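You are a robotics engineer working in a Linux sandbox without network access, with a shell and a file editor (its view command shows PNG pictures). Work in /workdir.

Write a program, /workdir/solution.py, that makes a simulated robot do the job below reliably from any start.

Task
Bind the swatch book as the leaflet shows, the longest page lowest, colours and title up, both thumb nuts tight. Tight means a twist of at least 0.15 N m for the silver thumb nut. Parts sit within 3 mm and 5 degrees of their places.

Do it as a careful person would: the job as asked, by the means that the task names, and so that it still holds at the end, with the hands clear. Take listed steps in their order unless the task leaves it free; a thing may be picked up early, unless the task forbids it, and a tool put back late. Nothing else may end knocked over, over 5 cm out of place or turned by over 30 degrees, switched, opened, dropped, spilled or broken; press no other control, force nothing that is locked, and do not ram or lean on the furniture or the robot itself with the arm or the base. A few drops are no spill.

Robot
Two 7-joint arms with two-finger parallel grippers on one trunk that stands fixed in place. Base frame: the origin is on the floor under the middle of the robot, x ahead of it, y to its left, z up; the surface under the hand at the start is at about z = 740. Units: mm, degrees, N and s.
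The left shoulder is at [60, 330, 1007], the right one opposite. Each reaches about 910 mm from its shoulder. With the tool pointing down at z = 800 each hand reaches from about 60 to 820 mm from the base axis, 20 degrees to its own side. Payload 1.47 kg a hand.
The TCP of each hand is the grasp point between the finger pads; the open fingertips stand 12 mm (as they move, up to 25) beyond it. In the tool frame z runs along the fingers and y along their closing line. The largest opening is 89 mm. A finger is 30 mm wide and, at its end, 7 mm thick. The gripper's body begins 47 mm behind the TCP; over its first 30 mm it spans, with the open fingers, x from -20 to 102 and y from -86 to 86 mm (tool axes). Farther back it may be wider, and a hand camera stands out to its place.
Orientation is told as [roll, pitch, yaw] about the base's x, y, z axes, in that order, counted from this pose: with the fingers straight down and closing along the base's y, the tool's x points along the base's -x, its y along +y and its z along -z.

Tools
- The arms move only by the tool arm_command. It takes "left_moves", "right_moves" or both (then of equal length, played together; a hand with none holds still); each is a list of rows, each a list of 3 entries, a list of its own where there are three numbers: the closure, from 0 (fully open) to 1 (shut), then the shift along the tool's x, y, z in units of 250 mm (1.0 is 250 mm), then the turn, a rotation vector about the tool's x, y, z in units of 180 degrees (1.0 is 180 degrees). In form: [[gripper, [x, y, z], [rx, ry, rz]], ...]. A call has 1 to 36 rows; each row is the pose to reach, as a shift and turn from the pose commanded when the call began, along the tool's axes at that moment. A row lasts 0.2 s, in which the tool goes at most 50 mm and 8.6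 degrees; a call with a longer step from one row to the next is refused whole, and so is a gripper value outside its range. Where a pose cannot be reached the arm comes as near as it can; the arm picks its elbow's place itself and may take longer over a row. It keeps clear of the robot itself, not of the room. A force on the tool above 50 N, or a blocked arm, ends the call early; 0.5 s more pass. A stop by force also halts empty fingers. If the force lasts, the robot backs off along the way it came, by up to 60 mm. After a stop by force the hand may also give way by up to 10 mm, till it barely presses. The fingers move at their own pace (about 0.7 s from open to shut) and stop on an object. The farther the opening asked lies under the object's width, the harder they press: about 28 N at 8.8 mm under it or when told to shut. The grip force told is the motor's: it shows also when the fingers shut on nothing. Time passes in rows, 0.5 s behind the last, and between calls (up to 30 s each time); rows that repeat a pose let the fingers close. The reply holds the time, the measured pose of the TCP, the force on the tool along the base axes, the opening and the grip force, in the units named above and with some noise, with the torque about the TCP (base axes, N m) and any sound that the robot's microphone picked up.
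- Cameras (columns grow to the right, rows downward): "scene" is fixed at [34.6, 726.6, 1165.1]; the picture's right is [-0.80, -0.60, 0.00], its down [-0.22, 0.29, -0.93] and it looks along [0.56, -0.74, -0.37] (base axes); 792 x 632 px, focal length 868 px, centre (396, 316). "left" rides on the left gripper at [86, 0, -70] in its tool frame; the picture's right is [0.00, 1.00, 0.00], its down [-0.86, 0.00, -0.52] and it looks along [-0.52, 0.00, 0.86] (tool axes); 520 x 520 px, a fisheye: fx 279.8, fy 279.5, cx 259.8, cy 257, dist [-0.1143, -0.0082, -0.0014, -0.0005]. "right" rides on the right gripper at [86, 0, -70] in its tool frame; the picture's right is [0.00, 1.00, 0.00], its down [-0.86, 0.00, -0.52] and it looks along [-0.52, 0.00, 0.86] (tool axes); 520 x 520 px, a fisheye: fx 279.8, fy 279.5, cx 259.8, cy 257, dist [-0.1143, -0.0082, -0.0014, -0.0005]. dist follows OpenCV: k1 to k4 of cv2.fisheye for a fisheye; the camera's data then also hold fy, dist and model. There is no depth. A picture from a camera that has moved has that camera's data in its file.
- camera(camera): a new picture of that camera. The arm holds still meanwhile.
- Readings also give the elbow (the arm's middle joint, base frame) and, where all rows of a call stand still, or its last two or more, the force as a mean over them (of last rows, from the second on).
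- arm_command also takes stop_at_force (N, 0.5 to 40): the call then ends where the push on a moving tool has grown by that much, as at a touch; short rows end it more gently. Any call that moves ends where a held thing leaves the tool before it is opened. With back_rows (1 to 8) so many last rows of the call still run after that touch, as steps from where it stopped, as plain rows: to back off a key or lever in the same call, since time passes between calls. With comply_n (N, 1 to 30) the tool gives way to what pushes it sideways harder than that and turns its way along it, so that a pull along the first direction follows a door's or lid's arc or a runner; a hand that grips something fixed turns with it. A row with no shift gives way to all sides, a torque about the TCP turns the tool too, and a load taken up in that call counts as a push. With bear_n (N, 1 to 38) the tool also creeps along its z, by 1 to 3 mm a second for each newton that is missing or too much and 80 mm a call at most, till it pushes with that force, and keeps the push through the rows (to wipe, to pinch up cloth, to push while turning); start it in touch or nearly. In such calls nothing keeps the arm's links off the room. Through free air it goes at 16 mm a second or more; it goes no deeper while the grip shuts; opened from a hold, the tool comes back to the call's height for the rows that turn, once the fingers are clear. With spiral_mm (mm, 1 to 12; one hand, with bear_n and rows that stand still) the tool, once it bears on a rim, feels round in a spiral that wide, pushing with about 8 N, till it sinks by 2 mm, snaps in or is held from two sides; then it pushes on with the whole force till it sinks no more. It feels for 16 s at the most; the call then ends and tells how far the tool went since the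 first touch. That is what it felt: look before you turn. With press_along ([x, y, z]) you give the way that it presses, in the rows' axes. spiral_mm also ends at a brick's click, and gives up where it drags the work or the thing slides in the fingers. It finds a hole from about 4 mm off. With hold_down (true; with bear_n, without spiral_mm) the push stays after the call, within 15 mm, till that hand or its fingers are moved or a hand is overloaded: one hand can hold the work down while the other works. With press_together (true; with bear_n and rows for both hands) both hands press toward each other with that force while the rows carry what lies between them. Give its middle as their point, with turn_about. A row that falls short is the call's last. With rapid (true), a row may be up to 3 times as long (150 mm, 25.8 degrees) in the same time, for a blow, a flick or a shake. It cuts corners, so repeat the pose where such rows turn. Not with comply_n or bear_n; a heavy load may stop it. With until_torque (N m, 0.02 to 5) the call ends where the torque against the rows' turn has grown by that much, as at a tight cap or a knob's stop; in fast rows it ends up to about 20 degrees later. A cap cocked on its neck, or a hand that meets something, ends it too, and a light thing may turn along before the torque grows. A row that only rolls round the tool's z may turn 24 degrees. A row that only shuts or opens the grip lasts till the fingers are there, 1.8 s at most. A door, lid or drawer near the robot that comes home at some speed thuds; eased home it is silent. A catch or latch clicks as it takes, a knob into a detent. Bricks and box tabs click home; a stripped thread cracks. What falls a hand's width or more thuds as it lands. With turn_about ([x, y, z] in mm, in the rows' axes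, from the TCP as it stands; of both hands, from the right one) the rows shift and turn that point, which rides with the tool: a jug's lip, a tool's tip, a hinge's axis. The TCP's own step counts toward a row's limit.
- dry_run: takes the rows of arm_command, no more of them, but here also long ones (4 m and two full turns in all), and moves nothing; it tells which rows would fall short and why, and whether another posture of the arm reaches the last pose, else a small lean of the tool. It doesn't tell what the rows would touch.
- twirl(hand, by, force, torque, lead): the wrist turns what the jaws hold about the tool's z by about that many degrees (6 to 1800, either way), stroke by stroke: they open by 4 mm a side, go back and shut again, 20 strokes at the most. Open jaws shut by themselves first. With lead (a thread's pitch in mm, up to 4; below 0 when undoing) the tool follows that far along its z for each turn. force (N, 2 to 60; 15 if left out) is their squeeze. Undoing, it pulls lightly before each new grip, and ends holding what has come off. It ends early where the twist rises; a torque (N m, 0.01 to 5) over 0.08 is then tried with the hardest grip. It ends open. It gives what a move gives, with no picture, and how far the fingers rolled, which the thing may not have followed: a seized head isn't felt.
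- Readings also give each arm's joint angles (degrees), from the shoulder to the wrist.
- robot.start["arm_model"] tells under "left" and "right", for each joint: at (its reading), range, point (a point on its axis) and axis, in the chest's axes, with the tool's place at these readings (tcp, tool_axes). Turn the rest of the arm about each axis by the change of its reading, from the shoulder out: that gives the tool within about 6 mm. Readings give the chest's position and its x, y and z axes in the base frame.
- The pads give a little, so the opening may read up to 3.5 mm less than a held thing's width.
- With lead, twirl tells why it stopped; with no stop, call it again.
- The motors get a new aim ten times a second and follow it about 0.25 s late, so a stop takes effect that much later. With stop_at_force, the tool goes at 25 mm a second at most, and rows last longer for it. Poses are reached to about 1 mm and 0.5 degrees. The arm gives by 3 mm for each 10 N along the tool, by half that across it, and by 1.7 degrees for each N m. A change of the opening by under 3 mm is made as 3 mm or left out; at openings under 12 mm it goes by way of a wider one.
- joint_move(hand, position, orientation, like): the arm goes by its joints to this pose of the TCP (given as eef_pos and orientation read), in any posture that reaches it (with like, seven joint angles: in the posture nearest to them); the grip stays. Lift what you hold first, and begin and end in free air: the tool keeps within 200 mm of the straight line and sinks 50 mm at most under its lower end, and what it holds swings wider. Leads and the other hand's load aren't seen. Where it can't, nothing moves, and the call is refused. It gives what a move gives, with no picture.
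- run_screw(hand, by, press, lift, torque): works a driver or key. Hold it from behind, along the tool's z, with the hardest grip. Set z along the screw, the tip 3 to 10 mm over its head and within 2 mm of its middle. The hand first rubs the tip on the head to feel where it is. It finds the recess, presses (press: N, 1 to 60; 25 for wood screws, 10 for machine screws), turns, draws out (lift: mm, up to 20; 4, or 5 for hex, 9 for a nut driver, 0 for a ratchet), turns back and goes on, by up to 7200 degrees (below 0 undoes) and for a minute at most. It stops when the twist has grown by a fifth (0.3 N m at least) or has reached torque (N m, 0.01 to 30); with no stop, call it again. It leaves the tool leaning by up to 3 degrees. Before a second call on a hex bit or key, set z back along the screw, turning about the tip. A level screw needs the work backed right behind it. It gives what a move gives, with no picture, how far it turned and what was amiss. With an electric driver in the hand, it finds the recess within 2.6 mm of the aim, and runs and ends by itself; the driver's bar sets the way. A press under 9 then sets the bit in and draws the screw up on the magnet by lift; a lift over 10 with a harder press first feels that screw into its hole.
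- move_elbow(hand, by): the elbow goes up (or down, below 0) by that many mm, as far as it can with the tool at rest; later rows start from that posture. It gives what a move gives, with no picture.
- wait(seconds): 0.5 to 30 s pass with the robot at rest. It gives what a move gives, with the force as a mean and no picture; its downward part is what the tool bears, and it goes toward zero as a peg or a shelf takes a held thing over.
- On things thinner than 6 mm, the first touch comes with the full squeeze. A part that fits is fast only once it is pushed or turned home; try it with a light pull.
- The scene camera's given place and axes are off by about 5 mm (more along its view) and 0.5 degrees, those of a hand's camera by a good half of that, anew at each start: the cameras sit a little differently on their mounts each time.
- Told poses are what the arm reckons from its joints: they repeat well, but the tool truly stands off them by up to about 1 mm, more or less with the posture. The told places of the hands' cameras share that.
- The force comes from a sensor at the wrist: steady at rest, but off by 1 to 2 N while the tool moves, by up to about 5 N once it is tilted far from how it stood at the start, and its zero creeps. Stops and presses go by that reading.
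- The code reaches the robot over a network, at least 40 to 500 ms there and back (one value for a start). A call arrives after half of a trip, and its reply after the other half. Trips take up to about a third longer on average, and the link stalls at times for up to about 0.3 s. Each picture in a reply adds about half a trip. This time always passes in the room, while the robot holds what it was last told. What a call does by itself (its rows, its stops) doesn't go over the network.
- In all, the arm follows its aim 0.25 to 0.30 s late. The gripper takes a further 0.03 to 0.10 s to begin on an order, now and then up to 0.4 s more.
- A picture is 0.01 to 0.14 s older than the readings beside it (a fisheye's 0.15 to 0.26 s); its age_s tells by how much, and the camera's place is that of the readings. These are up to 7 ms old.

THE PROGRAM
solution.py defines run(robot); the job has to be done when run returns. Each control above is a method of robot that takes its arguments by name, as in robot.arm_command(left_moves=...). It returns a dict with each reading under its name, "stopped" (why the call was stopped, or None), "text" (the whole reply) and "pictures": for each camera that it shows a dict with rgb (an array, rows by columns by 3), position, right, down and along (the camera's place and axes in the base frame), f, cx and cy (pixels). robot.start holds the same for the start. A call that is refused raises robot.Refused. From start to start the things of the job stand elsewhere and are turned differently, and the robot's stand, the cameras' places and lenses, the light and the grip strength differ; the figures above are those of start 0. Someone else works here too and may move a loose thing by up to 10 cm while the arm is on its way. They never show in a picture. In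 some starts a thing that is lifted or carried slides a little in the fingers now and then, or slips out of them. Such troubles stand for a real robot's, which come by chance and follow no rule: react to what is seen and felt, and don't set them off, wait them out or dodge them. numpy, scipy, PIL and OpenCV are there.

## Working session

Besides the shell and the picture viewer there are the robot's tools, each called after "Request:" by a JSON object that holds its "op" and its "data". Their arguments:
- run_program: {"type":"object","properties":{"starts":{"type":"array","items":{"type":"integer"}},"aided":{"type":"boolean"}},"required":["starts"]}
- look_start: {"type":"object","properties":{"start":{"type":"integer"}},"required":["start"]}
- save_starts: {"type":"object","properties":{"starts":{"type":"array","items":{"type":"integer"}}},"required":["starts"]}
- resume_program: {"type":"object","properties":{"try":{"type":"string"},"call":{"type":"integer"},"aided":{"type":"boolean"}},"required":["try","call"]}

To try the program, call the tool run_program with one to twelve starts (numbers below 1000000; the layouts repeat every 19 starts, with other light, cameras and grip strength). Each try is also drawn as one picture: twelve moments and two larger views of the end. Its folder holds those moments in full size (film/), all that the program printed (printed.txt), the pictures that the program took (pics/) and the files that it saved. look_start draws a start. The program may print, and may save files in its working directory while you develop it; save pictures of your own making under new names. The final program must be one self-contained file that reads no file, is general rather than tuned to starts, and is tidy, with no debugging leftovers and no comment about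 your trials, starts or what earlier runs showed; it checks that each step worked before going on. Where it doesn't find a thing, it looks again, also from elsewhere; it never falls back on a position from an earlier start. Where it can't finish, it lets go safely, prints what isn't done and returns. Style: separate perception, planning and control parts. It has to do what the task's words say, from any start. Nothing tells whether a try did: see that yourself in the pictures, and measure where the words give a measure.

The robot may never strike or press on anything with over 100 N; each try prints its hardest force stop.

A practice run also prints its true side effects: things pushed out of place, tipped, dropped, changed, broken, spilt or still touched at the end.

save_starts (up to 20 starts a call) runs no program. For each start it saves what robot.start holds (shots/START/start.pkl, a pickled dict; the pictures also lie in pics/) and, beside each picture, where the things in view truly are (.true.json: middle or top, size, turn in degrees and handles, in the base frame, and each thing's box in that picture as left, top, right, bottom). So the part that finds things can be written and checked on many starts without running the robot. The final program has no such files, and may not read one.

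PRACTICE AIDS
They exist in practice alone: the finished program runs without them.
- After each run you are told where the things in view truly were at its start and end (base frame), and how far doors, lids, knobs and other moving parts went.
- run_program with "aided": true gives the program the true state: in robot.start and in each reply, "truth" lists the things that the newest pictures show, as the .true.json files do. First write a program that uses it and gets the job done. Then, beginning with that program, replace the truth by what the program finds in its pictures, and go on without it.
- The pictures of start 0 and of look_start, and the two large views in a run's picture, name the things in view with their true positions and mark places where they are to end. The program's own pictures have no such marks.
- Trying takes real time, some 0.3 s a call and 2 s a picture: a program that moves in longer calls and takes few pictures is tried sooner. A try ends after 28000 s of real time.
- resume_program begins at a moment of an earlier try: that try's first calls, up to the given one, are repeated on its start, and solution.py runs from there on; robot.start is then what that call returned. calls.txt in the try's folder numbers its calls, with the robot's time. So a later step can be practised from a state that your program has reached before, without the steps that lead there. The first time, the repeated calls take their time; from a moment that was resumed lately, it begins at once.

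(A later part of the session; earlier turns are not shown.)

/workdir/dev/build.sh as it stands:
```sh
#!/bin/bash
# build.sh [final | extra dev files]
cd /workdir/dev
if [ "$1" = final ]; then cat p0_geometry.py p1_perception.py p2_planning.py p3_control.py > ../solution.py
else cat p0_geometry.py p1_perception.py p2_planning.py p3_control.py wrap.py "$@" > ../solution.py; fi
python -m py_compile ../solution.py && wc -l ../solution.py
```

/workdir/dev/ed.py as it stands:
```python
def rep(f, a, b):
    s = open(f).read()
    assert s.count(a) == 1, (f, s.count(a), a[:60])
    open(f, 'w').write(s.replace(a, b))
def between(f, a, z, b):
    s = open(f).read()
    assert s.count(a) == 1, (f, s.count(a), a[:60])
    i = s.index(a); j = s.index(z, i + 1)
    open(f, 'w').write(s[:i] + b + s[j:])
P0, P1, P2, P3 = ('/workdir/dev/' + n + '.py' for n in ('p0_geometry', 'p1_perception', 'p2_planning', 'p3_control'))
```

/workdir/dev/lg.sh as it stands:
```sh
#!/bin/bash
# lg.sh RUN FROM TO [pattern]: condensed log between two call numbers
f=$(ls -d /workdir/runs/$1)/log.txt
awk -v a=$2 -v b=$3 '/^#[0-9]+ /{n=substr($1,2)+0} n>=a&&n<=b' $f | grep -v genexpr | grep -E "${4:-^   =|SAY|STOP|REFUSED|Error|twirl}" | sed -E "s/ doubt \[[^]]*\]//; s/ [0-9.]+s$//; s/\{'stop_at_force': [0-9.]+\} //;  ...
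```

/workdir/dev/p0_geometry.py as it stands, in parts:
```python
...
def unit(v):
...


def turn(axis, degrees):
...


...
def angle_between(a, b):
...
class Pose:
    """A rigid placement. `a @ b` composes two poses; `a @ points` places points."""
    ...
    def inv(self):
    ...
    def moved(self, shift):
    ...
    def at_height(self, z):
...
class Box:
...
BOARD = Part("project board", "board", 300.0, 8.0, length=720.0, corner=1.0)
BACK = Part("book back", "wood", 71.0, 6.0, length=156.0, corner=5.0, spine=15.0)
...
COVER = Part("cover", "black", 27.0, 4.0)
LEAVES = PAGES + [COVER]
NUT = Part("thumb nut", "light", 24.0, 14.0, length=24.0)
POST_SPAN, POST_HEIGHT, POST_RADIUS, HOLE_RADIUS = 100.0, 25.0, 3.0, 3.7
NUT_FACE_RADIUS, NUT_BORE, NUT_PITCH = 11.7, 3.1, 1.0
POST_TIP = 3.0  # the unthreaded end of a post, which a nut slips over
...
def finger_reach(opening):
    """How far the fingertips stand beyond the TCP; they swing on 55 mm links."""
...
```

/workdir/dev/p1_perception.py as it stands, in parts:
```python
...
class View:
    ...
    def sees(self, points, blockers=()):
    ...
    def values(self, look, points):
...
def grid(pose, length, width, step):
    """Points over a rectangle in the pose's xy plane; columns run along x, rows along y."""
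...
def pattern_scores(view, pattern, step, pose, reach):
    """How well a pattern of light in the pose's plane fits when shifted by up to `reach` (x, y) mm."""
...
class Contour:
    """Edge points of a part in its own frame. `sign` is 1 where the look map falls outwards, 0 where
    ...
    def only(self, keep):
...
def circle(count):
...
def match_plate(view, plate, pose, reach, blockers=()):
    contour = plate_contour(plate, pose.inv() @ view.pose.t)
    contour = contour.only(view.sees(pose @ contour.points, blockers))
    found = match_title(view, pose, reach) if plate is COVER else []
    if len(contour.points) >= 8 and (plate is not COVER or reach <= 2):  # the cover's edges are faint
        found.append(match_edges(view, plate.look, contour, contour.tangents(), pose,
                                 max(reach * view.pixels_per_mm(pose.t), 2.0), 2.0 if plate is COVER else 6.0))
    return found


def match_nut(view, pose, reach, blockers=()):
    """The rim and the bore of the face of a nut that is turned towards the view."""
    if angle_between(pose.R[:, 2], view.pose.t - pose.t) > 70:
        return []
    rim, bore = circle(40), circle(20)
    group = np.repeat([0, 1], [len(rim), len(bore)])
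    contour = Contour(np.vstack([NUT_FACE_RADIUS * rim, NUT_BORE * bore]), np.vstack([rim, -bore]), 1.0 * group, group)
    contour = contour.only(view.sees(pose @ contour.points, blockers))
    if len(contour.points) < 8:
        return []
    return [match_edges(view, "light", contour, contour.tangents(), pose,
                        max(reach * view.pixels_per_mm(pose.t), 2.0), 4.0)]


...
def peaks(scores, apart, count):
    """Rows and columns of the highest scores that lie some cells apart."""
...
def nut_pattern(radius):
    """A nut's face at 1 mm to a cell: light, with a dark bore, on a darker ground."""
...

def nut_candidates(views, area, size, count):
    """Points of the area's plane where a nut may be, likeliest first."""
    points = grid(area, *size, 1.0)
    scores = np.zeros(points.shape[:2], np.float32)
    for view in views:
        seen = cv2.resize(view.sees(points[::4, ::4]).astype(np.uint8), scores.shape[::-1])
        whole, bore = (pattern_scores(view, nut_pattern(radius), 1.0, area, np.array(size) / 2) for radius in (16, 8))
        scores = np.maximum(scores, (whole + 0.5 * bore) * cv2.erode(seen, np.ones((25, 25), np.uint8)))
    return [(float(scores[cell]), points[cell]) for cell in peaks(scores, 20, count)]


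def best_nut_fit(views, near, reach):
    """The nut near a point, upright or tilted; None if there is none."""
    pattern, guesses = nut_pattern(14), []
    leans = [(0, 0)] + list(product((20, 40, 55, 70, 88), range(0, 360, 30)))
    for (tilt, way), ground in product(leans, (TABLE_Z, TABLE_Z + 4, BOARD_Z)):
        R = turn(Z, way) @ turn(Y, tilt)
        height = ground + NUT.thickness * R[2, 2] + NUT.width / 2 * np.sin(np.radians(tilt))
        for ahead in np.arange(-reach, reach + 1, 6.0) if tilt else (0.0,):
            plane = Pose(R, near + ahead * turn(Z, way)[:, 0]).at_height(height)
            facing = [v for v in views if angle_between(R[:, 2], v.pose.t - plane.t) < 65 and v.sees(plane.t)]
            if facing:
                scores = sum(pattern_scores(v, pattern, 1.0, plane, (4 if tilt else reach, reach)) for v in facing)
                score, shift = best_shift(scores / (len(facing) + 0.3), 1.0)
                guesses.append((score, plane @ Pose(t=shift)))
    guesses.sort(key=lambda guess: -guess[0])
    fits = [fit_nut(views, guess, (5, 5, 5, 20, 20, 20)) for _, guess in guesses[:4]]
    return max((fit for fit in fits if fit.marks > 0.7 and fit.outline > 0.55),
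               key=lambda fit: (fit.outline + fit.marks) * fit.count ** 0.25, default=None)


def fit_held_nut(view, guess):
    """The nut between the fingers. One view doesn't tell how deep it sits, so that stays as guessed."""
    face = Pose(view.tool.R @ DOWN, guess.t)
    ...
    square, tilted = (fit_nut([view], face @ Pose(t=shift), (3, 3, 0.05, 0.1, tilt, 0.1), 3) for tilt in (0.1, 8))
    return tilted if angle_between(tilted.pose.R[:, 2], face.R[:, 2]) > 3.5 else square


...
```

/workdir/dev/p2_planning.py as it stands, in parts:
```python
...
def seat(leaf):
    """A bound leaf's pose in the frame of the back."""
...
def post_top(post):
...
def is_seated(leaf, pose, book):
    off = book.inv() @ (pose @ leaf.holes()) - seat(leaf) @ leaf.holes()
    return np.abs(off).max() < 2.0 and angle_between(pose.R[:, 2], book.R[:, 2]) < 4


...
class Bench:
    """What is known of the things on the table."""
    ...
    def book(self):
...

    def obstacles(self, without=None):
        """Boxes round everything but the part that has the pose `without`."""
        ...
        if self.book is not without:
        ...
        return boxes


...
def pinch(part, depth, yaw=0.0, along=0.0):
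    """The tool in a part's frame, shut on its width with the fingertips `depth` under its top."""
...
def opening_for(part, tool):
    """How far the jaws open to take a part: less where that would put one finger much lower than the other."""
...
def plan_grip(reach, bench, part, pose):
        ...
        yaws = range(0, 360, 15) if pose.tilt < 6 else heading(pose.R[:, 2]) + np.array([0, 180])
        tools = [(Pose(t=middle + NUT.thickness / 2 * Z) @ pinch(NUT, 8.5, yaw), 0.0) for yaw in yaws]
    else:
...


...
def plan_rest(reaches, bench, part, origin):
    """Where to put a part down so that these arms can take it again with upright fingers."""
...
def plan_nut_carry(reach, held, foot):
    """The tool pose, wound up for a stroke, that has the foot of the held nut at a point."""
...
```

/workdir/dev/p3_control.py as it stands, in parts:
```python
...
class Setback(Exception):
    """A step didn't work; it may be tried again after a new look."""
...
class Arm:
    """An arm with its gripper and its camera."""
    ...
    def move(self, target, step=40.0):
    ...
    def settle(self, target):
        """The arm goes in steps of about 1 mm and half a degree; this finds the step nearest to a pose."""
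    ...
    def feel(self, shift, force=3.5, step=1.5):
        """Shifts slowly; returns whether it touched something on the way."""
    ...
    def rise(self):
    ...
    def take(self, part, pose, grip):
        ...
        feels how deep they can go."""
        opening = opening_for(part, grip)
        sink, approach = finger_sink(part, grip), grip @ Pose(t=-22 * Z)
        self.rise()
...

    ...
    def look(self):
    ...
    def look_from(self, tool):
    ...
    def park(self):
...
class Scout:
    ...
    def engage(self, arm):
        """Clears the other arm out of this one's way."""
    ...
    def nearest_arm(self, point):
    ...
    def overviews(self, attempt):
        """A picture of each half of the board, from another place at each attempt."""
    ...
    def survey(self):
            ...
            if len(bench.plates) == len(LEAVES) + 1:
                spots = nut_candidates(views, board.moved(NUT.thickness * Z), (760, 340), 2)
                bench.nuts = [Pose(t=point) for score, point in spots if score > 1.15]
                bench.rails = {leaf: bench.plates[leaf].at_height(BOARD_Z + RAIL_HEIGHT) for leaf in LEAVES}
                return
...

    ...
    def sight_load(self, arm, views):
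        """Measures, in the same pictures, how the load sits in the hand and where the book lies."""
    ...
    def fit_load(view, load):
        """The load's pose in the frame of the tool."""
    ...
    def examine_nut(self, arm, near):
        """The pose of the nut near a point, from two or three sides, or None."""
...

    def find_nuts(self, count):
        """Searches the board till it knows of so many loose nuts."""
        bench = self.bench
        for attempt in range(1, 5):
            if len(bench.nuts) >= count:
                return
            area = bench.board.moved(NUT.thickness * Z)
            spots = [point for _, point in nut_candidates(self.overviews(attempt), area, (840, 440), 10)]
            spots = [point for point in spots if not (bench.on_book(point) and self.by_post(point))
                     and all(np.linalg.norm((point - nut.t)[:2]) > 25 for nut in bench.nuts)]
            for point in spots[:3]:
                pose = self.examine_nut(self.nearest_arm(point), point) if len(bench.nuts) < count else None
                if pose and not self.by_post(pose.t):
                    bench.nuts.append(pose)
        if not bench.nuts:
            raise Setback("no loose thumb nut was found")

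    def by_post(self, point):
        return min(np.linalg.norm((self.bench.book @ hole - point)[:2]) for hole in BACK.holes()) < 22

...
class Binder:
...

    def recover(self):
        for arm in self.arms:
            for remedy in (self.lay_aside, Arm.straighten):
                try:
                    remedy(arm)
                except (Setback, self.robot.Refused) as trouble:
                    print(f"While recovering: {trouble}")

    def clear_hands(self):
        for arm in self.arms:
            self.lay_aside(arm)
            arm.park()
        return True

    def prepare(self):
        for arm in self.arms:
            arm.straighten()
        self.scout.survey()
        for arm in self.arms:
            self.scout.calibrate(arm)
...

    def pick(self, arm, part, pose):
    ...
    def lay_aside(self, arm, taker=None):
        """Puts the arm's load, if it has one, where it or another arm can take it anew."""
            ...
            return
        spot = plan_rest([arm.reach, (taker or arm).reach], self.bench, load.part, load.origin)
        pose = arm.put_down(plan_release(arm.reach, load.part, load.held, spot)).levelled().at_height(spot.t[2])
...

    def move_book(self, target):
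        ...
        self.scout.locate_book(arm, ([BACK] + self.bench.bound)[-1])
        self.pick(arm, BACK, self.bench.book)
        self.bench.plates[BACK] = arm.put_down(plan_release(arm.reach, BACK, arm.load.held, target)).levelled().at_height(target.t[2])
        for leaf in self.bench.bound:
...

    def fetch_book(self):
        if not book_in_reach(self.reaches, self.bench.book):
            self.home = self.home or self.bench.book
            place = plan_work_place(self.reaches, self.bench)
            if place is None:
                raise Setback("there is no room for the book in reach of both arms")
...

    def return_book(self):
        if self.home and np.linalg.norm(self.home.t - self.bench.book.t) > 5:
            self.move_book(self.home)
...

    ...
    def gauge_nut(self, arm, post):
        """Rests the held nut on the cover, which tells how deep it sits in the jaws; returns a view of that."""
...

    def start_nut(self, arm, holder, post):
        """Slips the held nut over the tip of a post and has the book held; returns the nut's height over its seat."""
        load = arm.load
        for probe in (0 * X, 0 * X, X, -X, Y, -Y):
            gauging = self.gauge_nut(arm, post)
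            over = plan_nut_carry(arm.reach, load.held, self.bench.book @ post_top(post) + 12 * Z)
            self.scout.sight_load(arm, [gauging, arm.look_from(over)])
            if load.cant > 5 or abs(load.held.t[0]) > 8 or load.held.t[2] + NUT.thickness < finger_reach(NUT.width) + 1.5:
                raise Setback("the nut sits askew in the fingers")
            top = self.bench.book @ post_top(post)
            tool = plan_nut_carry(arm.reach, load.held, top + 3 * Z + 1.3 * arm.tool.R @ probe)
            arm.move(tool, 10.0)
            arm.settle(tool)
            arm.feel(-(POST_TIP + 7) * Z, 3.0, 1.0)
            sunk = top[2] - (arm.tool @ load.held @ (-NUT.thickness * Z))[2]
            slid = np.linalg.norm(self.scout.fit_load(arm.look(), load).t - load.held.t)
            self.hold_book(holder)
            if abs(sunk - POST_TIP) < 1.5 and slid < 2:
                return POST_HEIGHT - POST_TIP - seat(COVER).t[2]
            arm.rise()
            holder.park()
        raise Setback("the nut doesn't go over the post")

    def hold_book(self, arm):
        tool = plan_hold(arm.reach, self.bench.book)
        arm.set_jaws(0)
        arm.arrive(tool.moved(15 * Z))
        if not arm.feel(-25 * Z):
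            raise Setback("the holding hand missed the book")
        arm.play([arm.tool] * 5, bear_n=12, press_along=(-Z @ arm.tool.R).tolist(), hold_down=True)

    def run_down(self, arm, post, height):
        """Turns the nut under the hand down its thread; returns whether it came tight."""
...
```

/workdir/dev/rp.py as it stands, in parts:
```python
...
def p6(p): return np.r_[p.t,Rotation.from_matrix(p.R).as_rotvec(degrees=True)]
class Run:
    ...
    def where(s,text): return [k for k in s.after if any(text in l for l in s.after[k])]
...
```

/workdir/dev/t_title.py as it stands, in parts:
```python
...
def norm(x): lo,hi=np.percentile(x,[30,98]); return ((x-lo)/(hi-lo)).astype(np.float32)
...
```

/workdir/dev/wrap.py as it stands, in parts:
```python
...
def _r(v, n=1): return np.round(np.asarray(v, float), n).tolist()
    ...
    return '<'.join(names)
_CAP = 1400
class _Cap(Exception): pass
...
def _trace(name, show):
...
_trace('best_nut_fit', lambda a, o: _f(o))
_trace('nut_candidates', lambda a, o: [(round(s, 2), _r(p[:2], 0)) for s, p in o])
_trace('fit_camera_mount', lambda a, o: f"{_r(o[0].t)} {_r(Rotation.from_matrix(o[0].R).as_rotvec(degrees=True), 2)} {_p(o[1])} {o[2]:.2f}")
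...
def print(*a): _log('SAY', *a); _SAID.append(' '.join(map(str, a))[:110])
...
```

```bash
cd /workdir/dev; W=150 ./lg.sh 013_start40 0 2000 'search_plate<survey book|locate_book book|put_down' | awk 'NR<=8 || NR>34' | head -24; cat > a.py <<'E'
from ed import *
rep(P0,"NUT_FACE_RADIUS, NUT_BORE, NUT_PITCH = 11.7, 3.1, 1.0","NUT_FACE_RADIUS, NUT_CHAMFER, NUT_BORE, NUT_PITCH = 11.0, 1.0, 3.1, 1.0")
between(P1,"def match_nut(","    contour = contour.only(view.sees(pose @ contour.points, blockers))\n    if len(contour.points) < 8:",'''def match_nut(view, pose, reach):
    """The rim and the bore of the face of a nut that is turned towards the view."""
    eye = pose.inv() @ view.pose.t
    if angle_between(Z, eye) > 70:
        return []
    rim, bore = circle(40), circle(20)
    shining = NUT_CHAMFER * (0.6 + 0.4 * rim @ unit(eye * (1, 1, 0)))  # so much of the chamfer looks like the face
    points = np.vstack([NUT_FACE_RADIUS * rim + shining[:, None] * (rim - Z), NUT_BORE * bore])
    group = np.repeat([0, 1], [len(rim), len(bore)])
    contour = Contour(points, np.vstack([rim, -bore]), 1.0 * group, group)
''')
rep(P1,"    contour = contour.only(view.sees(pose @ contour.points, blockers))\n    if len(contour.points) < 8:","    contour = contour.only(view.sees(pose @ contour.points))\n    if len(contour.points) < 8:")
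between(P1,"def nut_candidates(","def best_nut_fit(",'''def clear_sight(view, points, margin, blockers=()):
    """Which points of a 1 mm grid are seen with so many mm to spare."""
    seen = cv2.resize(view.sees(points[::4, ::4], blockers).astype(np.uint8), points.shape[1::-1])
    return cv2.erode(seen, cv2.getStructuringElement(cv2.MORPH_ELLIPSE, (2 * margin + 1,) * 2))


def upright_nuts(views, area, size, count):
    """Points of the area's plane that look just like the face of an upright nut."""
    points = grid(area, *size, 1.0)
    scores = np.zeros(points.shape[:2], np.float32)
    for view in views:
        whole, bore = (pattern_scores(view, nut_pattern(radius), 1.0, area, np.array(size) / 2) for radius in (16, 8))
        scores = np.maximum(scores, (whole + 0.5 * bore) * clear_sight(view, points, 13))
    return [points[cell] for cell in peaks(scores, 20, count) if scores[cell] > 1.15]


def small_things(views, area, size, known, count):
    """Points of the area's plane, away from the known boxes, with edges that run all ways; the plainest first."""
    points = grid(area, *size, 1.0)
    total, sightings = np.zeros((2, *points.shape[:2]), np.float32)
    for view in views:
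        seen = clear_sight(view, points, 20, known)
        total += seen * np.abs(cv2.cornerMinEigenVal(np.log(view.values("light", points).clip(0) + 30), 19)) ** 0.5
        sightings += seen
    scores = total / (sightings + 0.5)
    return [points[cell] for cell in peaks(scores, 25, count) if scores[cell] > 0.028]


''')
rep(P1,"face.R[:, 2]) > 3.5 else","face.R[:, 2]) > 4.5 else")
rep(P2,"    return np.abs(off).max() < 2.0 and","    return (np.abs(off) < (2.0, 2.0, 4.0)).all() and")
rep(P2,"pinch(NUT, 8.5, yaw)","pinch(NUT, 9.5, yaw)")
rep(P2,'''    def obstacles(self, without=None):''','''    def landmarks(self):
        """Boxes round all that is known to stand out in a picture of the board."""
        corners = product((-BOARD.length / 2, BOARD.length / 2), (-BOARD.width / 2, BOARD.width / 2), [0.0])
        return self.obstacles() + [Box(self.board @ Pose(t=corner), (-4, -4, -4), (4, 4, 0)) for corner in corners]

    def obstacles(self, without=None):''')
rep(P3,'''                spots = nut_candidates(views, board.moved(NUT.thickness * Z), (760, 340), 2)
                bench.nuts = [Pose(t=point) for score, point in spots if score > 1.15]
''','''                bench.nuts = [Pose(t=point) for point in upright_nuts(views, board.moved(NUT.thickness * Z), (760, 340), 2)]
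''')
between(P3,"    def find_nuts(","    def by_post(",'''    def find_nuts(self, count):
        """Looks over the board unless so many loose nuts are known, and further afield as long as none is."""
        bench = self.bench
        for attempt in range(1, 5):
            if len(bench.nuts) >= (count if attempt == 1 else 1):
                return
            views, size = self.overviews(attempt), (780, 340) if attempt < 3 else (1000, 400)
            spots = upright_nuts(views, bench.board.moved(NUT.thickness * Z), size, 4)
            spots += small_things(views, bench.board.moved(5 * Z), size, bench.landmarks(), 3)
            for point in spots:
                new = not self.by_post(point) and all(np.linalg.norm((point - nut.t)[:2]) > 25 for nut in bench.nuts)
                pose = self.examine_nut(self.nearest_arm(point), point) if new and len(bench.nuts) < count else None
                if pose and not self.by_post(pose.t):
                    bench.nuts.append(pose)
        if not bench.nuts:
            raise Setback("no loose thumb nut was found")

''')
between(P3,"    def recover(self):","    def prepare(self):",'''    def recover(self):
        """Frees the hands and gives the arms a fresh posture."""
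        arms = sorted(self.arms, key=lambda arm: arm.load is not None)
        for remedy, arm in product((self.withdraw, Arm.straighten, self.lay_aside), arms):
            try:
                remedy(arm)
            except (Setback, self.robot.Refused) as trouble:
                print(f"While recovering: {trouble}")

    def withdraw(self, arm):
        self.lay_aside(arm)
        arm.park()

    def clear_hands(self):
        for arm in self.arms:
            self.withdraw(arm)
        return True

''')
rep(P3,'''        spot = plan_rest([arm.reach''','''        self.scout.engage(arm)
        spot = plan_rest([arm.reach''')
rep(P3,'''        opening = opening_for(part, grip)
        sink,''','''        if self.load:
            raise Setback(f"the {self.load.part.name} is still in the fingers")
        opening = opening_for(part, grip)
        sink,''')
rep(P3,'''        self.pick(arm, BACK, self.bench.book)
''','''        self.home = self.home or self.bench.book
        self.pick(arm, BACK, self.bench.book)
''')
rep(P3,'''            self.home = self.home or self.bench.book
            place =''','''            place =''')
rep(P3,"np.linalg.norm(self.home.t - self.bench.book.t) > 5:","np.linalg.norm((self.home.t - self.bench.book.t)[:2]) > 5:")
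between(P3,"    def start_nut(","    def hold_book(",'''    def start_nut(self, arm, holder, post):
        """Slips the held nut over the tip of a post and has the book held; returns the nut's height over its seat."""
        load = arm.load
        for _ in range(3):
            gauging = self.gauge_nut(arm, post)
            over = plan_nut_carry(arm.reach, load.held, self.bench.book @ post_top(post) + 12 * Z)
            self.scout.sight_load(arm, [gauging, arm.look_from(over)])
            if load.cant > 4 or abs(load.held.t[0]) > 8 or load.held.t[2] + NUT.thickness < finger_reach(NUT.width) + 1.5:
                raise Setback("the nut sits askew in the fingers")
            slipped_on = self.probe_post(arm, post)
            self.hold_book(holder)  # also before lifting: a nut that is part way on takes the book along
            if slipped_on:
                return POST_HEIGHT - POST_TIP - seat(COVER).t[2]
            arm.rise()
            holder.park()
        raise Setback("the nut doesn't go over the post")

    def probe_post(self, arm, post):
        """Lowers the held nut on a post, again and a little aside while it stays on top; returns whether it slipped on."""
        load, top = arm.load, self.bench.book @ post_top(post)
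        for aside in 0.8 * np.array([0 * X, 0 * X, X, -X, Y, -Y, 2 * X, -2 * X]):
            tool = plan_nut_carry(arm.reach, load.held, top + 3 * Z + arm.tool.R @ aside)
            arm.move(tool, 10.0)
            arm.settle(tool)
            arm.feel(-(POST_TIP + 7) * Z, 3.0, 1.0)
            sunk = top[2] - (arm.tool @ load.held @ (-NUT.thickness * Z))[2]
            slid = np.linalg.norm(self.scout.fit_load(arm.look(), load).t - load.held.t)
            if sunk > POST_TIP / 2 or slid > 0.8:
                return abs(sunk - POST_TIP) < POST_TIP / 2 and slid < 2
        return False

''')
rep('wrap.py',"_trace('nut_candidates', lambda a, o: [(round(s, 2), _r(p[:2], 0)) for s, p in o])","_trace('upright_nuts', lambda a, o: [_r(p[:2], 0) for p in o])\n_trace('small_things', lambda a, o: [_r(p[:2], 0) for p in o])")
rep('wrap.py',"_CAP = 1400","_CAP = 1600")
E
python a.py; ./build.sh; cat > a.py <<'E'
from rp import *
for name in ('013_start50','011_start26','013_start38'):
    r=Run(name); b=Bench()
    for l in r.lines:
        m=re.match(r'   = search_board<survey (\[.*?\]) yaw (\S+)',l)
        if m: b.board=Pose(turn(Z,float(m[2])),eval(m[1]))
        m=re.match(r'   = search_plate<survey (.*?) (\[.*?\]) yaw (\S+)',l)
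        if m: b.plates[[p for p in [BACK]+LEAVES if p.name==m[1]][0]]=Pose(turn(Z,float(m[3])),eval(m[2]))
    b.rails={leaf:b.plates[leaf].at_height(759) for leaf in LEAVES}
    for k in r.where('nut_candidates')[1:4 if '26' not in name else 2]:
        b.bound=LEAVES[:]; V=[r.view(k-1),r.view(k)]
        for size in ((780,340),(1000,400)):
            print(name,k,[p[:2].round().tolist() for p in upright_nuts(V,b.board.moved(14*Z),size,4)],[p[:2].round().tolist() for p in small_things(V,b.board.moved(5*Z),size,b.landmarks(),3)])
r=Run('013_start50'); f=best_nut_fit([r.view(k) for k in (72,73,74)],np.array([392,102,753.]),18); print(p6(f.pose),f.pose.tilt,f.outline,f.marks)
r=Run('011_start26')
for k in r.where('best_nut_fit')[:6]:
    l=[l for l in r.after[k] if 'best_nut' in l][0]
    if 'None' in l: continue
    f=best_nut_fit([r.view(k-1),r.view(k)],r.pose(k,'best_nut_fit').t+(5,5,0),18); print(l[25:95],'->',f and (f.pose.t,round(f.pose.tilt,1),round(f.outline,2),f.marks))
E
python a.py
```

```text
   = search_plate<survey book back [686.8 89.6 748.8] yaw -77.4 tilt 0.5 out 1.00 marks 1.00 n 178
   = fit_plate<locate_book book back [688.8 88.9 753.5] yaw -76.9 tilt 0.1 out 0.99 marks 0.99 n 178 moved [-0.0 -0.0 -0.5]
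#77 t133 l 2 put_down<move_book<fetch_book pos [644.1 53.4 810.3] rpy [-0.3 -0.1 102.9] w 71.3 F [-0.2 -0.1 -0.8] J [36 45 -15 79 12 57 -58]
#78 t134 l 3 put_down<move_book<fetch_book pos [646.0 54.7 786.8] rpy [-0.4 -0.1 102.9] w 71.3 F [-0.3 -0.2 -0.7] J [35 47 -14 79 12 54 -58]
#79 t139 l 20 feel<put_down<move_book<fetch_book pos [645.7 53.5 765.8] rpy [-0.3 -0.1 102.9] w 71.3 F [0.1 -0.3 0.6] J [36 49 -15 79 14 52 -59] STOP 
#80 t140 l 1 set_jaws<let_go<put_down<move_book<fetch_book pos [645.7 53.5 765.8] rpy [-0.3 -0.1 102.9] w 80.0 F [-0.2 -0.2 0.4] J [36 49 -15 79 14 52
#81 t142 l 4 move<rise<let_go<put_down<move_book<fetch_book pos [645.2 53.9 807.6] rpy [-0.3 -0.1 102.9] w 80.0 F [-0.2 -0.2 0.1] J [36 45 -15 79 12 5
   = fit_plate<locate_book book back [645.8 53.3 753.4] yaw -77.0 tilt 0.1 out 0.99 marks 0.99 n 178 moved [-0.0 -0.0 -0.6]
#444 t1152 l 20 feel<put_down<move_book<return_book pos [687.1 90.3 766.0] rpy [0.6 -0.2 102.8] w 70.8 F [-0.7 0.0 0.6] J [12 55 14 68 -13 58 -49] STO
#445 t1154 l 1 set_jaws<let_go<put_down<move_book<return_book pos [687.1 90.3 766.1] rpy [0.6 -0.2 102.8] w 80.0 F [-0.5 -0.2 0.7] J [12 55 14 68 -13 
#446 t1155 l 4 move<rise<let_go<put_down<move_book<return_book pos [686.5 90.4 807.8] rpy [0.6 -0.2 102.8] w 80.0 F [-0.5 -0.1 0.5] J [11 51 14 67 -12
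   = fit_plate<locate_book book back [687.5 90.4 754.5] yaw -76.9 tilt 0.0 out 0.79 marks 0.79 n 154 moved [0.4 0.0 0.5]
   = fit_plate<locate_book book back [687.6 90.2 754.4] yaw -76.9 tilt 0.1 out 0.79 marks 0.79 n 151 moved [0.6 -0.6 0.4]
#465 t1181 l 1 put_down<move_book<return_book pos [686.5 89.6 809.5] rpy [-0.3 0.0 102.5] w 70.8 F [-0.6 -0.2 -0.9] J [11 50 14 69 -13 61 -49]
#466 t1182 l 3 put_down<move_book<return_book pos [687.0 89.6 781.5] rpy [-0.4 0.0 102.5] w 70.8 F [-0.6 -0.3 -0.6] J [12 53 14 70 -13 58 -49]
#467 t1185 l 20 feel<put_down<move_book<return_book pos [686.9 89.5 766.3] rpy [-0.4 0.0 102.5] w 70.8 F [-0.6 -0.3 1.3] J [12 54 14 70 -13 56 -49] ST
#468 t1187 l 1 set_jaws<let_go<put_down<move_book<return_book pos [686.9 89.6 766.3] rpy [-0.4 0.0 102.5] w 80.0 F [-0.7 -0.2 0.8] J [12 54 14 70 -13 
#469 t1188 l 4 move<rise<let_go<put_down<move_book<return_book pos [686.4 89.5 807.5] rpy [-0.4 0.0 102.5] w 80.0 F [-0.6 -0.4 0.6] J [11 50 14 69 -13
   = fit_plate<locate_book book back [687.3 90.0 754.6] yaw -77.3 tilt 0.0 out 0.81 marks 0.81 n 151 moved [0.7 -0.9 0.6]
   = fit_plate<locate_book book back [687.3 90.0 754.5] yaw -77.3 tilt 0.0 out 0.76 marks 0.76 n 151 moved [0.7 -0.8 0.5]
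#483 t1209 l 1 put_down<move_book<return_book pos [687.0 88.8 810.2] rpy [-0.1 -0.3 102.5] w 70.8 F [-0.6 -0.1 -1.0] J [12 51 14 68 -13 62 -50]
#484 t1211 l 3 put_down<move_book<return_book pos [686.9 90.5 780.5] rpy [-0.1 -0.3 102.5] w 70.8 F [-0.4 0.0 -0.7] J [12 53 14 69 -13 58 -49]
#485 t1214 l 20 feel<put_down<move_book<return_book pos [687.1 90.2 766.4] rpy [-0.1 -0.2 102.5] w 70.8 F [-1.3 0.1 1.5] J [12 54 13 69 -13 57 -49] ST
#486 t1215 l 1 set_jaws<let_go<put_down<move_book<return_book pos [687.1 90.3 766.4] rpy [-0.1 -0.2 102.5] w 80.0 F [-0.3 -0.2 0.7] J [12 54 13 69 -13
1572 ../solution.py
013_start50 40 [] [[646.0, 376.0], [382.0, 112.0], [618.0, 495.0]]
013_start50 40 [] [[645.0, 376.0], [395.0, 114.0], [618.0, 495.0]]
013_start50 51 [[643.0, 367.0]] [[647.0, 365.0], [398.0, 103.0], [624.0, 495.0]]
013_start50 51 [[643.0, 367.0]] [[647.0, 365.0], [355.0, 96.0], [342.0, 165.0]]
013_start50 62 [[643.0, 368.0]] [[644.0, 369.0], [398.0, 95.0], [344.0, 444.0]]
013_start50 62 [[643.0, 368.0]] [[644.0, 369.0], [803.0, -329.0], [398.0, 95.0]]
011_start26 40 [[310.0, -29.0]] [[314.0, -30.0], [307.0, 241.0], [330.0, 336.0]]
011_start26 40 [[310.0, -29.0]] [[314.0, -30.0], [309.0, 241.0], [330.0, 336.0]]
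013_start38 40 [[393.0, 175.0]] [[673.0, 307.0], [386.0, 180.0], [656.0, 431.0]]
013_start38 40 [[393.0, 175.0]] [[673.0, 307.0], [398.0, 173.0], [656.0, 431.0]]
[ 388.81  108.21  756.3    80.97    1.41 -147.61] 57.17899647944819 0.9084825292229652 0.775
_nut [308.3, -28.7, 761.8] yaw 11.8 tilt 3.2 out 1.00 marks 1.00 n 120 -> (array([308.22, -28.76, 762.75]), 2.8, 0.97, 1.0)
_nut [304.7, 245.1, 755.7] yaw 178.9 tilt 47.5 out 0.66 marks 1.00 n 1 -> None
_nut [304.7, 245.1, 755.7] yaw 178.9 tilt 47.5 out 0.66 marks 1.00 n 1 -> (array([304.73, 245.31, 755.06]), 43.3, 0.95, 1.0)
_nut [305.0, 245.1, 754.9] yaw -174.5 tilt 47.8 out 0.73 marks 1.00 n  -> (array([305.24, 245.38, 754.24]), 41.8, 0.84, 1.0)
_nut [305.0, 245.1, 754.9] yaw -174.5 tilt 47.8 out 0.73 marks 1.00 n  -> (array([302.68, 244.36, 758.65]), 42.3, 1.0, 1.0)
_nut [368.3, 240.5, 759.9] yaw -3.6 tilt 5.0 out 1.00 marks 0.88 n 120 -> (array([368.17, 240.47, 761.16]), 3.6, 0.99, 1.0)
```

```bash
cd /workdir/dev; cat > b.py <<'E'
from ed import *
rep(P2,"(-4, -4, -4), (4, 4, 0))","(-4, -4, -4), (4, 4, 8))")
rep(P1,"    scores = total / (sightings + 0.5)\n","    scores = cv2.GaussianBlur(total / (sightings + 0.5), None, 5)\n")
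rep(P1,"scores[cell] > 0.028]","scores[cell] > 0.025]")
E
python b.py; ./build.sh; python a.py | head -10
```

```text
1572 ../solution.py
013_start50 40 [] [[383.0, 107.0], [640.0, 377.0]]
013_start50 40 [] [[392.0, 110.0], [635.0, 370.0]]
013_start50 51 [[643.0, 367.0]] [[643.0, 369.0], [401.0, 106.0]]
013_start50 51 [[643.0, 367.0]] [[643.0, 369.0], [341.0, 171.0], [356.0, 92.0]]
013_start50 62 [[643.0, 368.0]] [[645.0, 367.0], [384.0, 106.0]]
013_start50 62 [[643.0, 368.0]] [[645.0, 367.0], [800.0, -332.0], [840.0, -325.0]]
011_start26 40 [[310.0, -29.0]] [[311.0, -31.0], [306.0, 237.0]]
011_start26 40 [[310.0, -29.0]] [[311.0, -31.0], [305.0, 245.0]]
013_start38 40 [[393.0, 175.0]] [[386.0, 175.0], [674.0, 309.0]]
013_start38 40 [[393.0, 175.0]] [[674.0, 309.0], [395.0, 175.0]]
```

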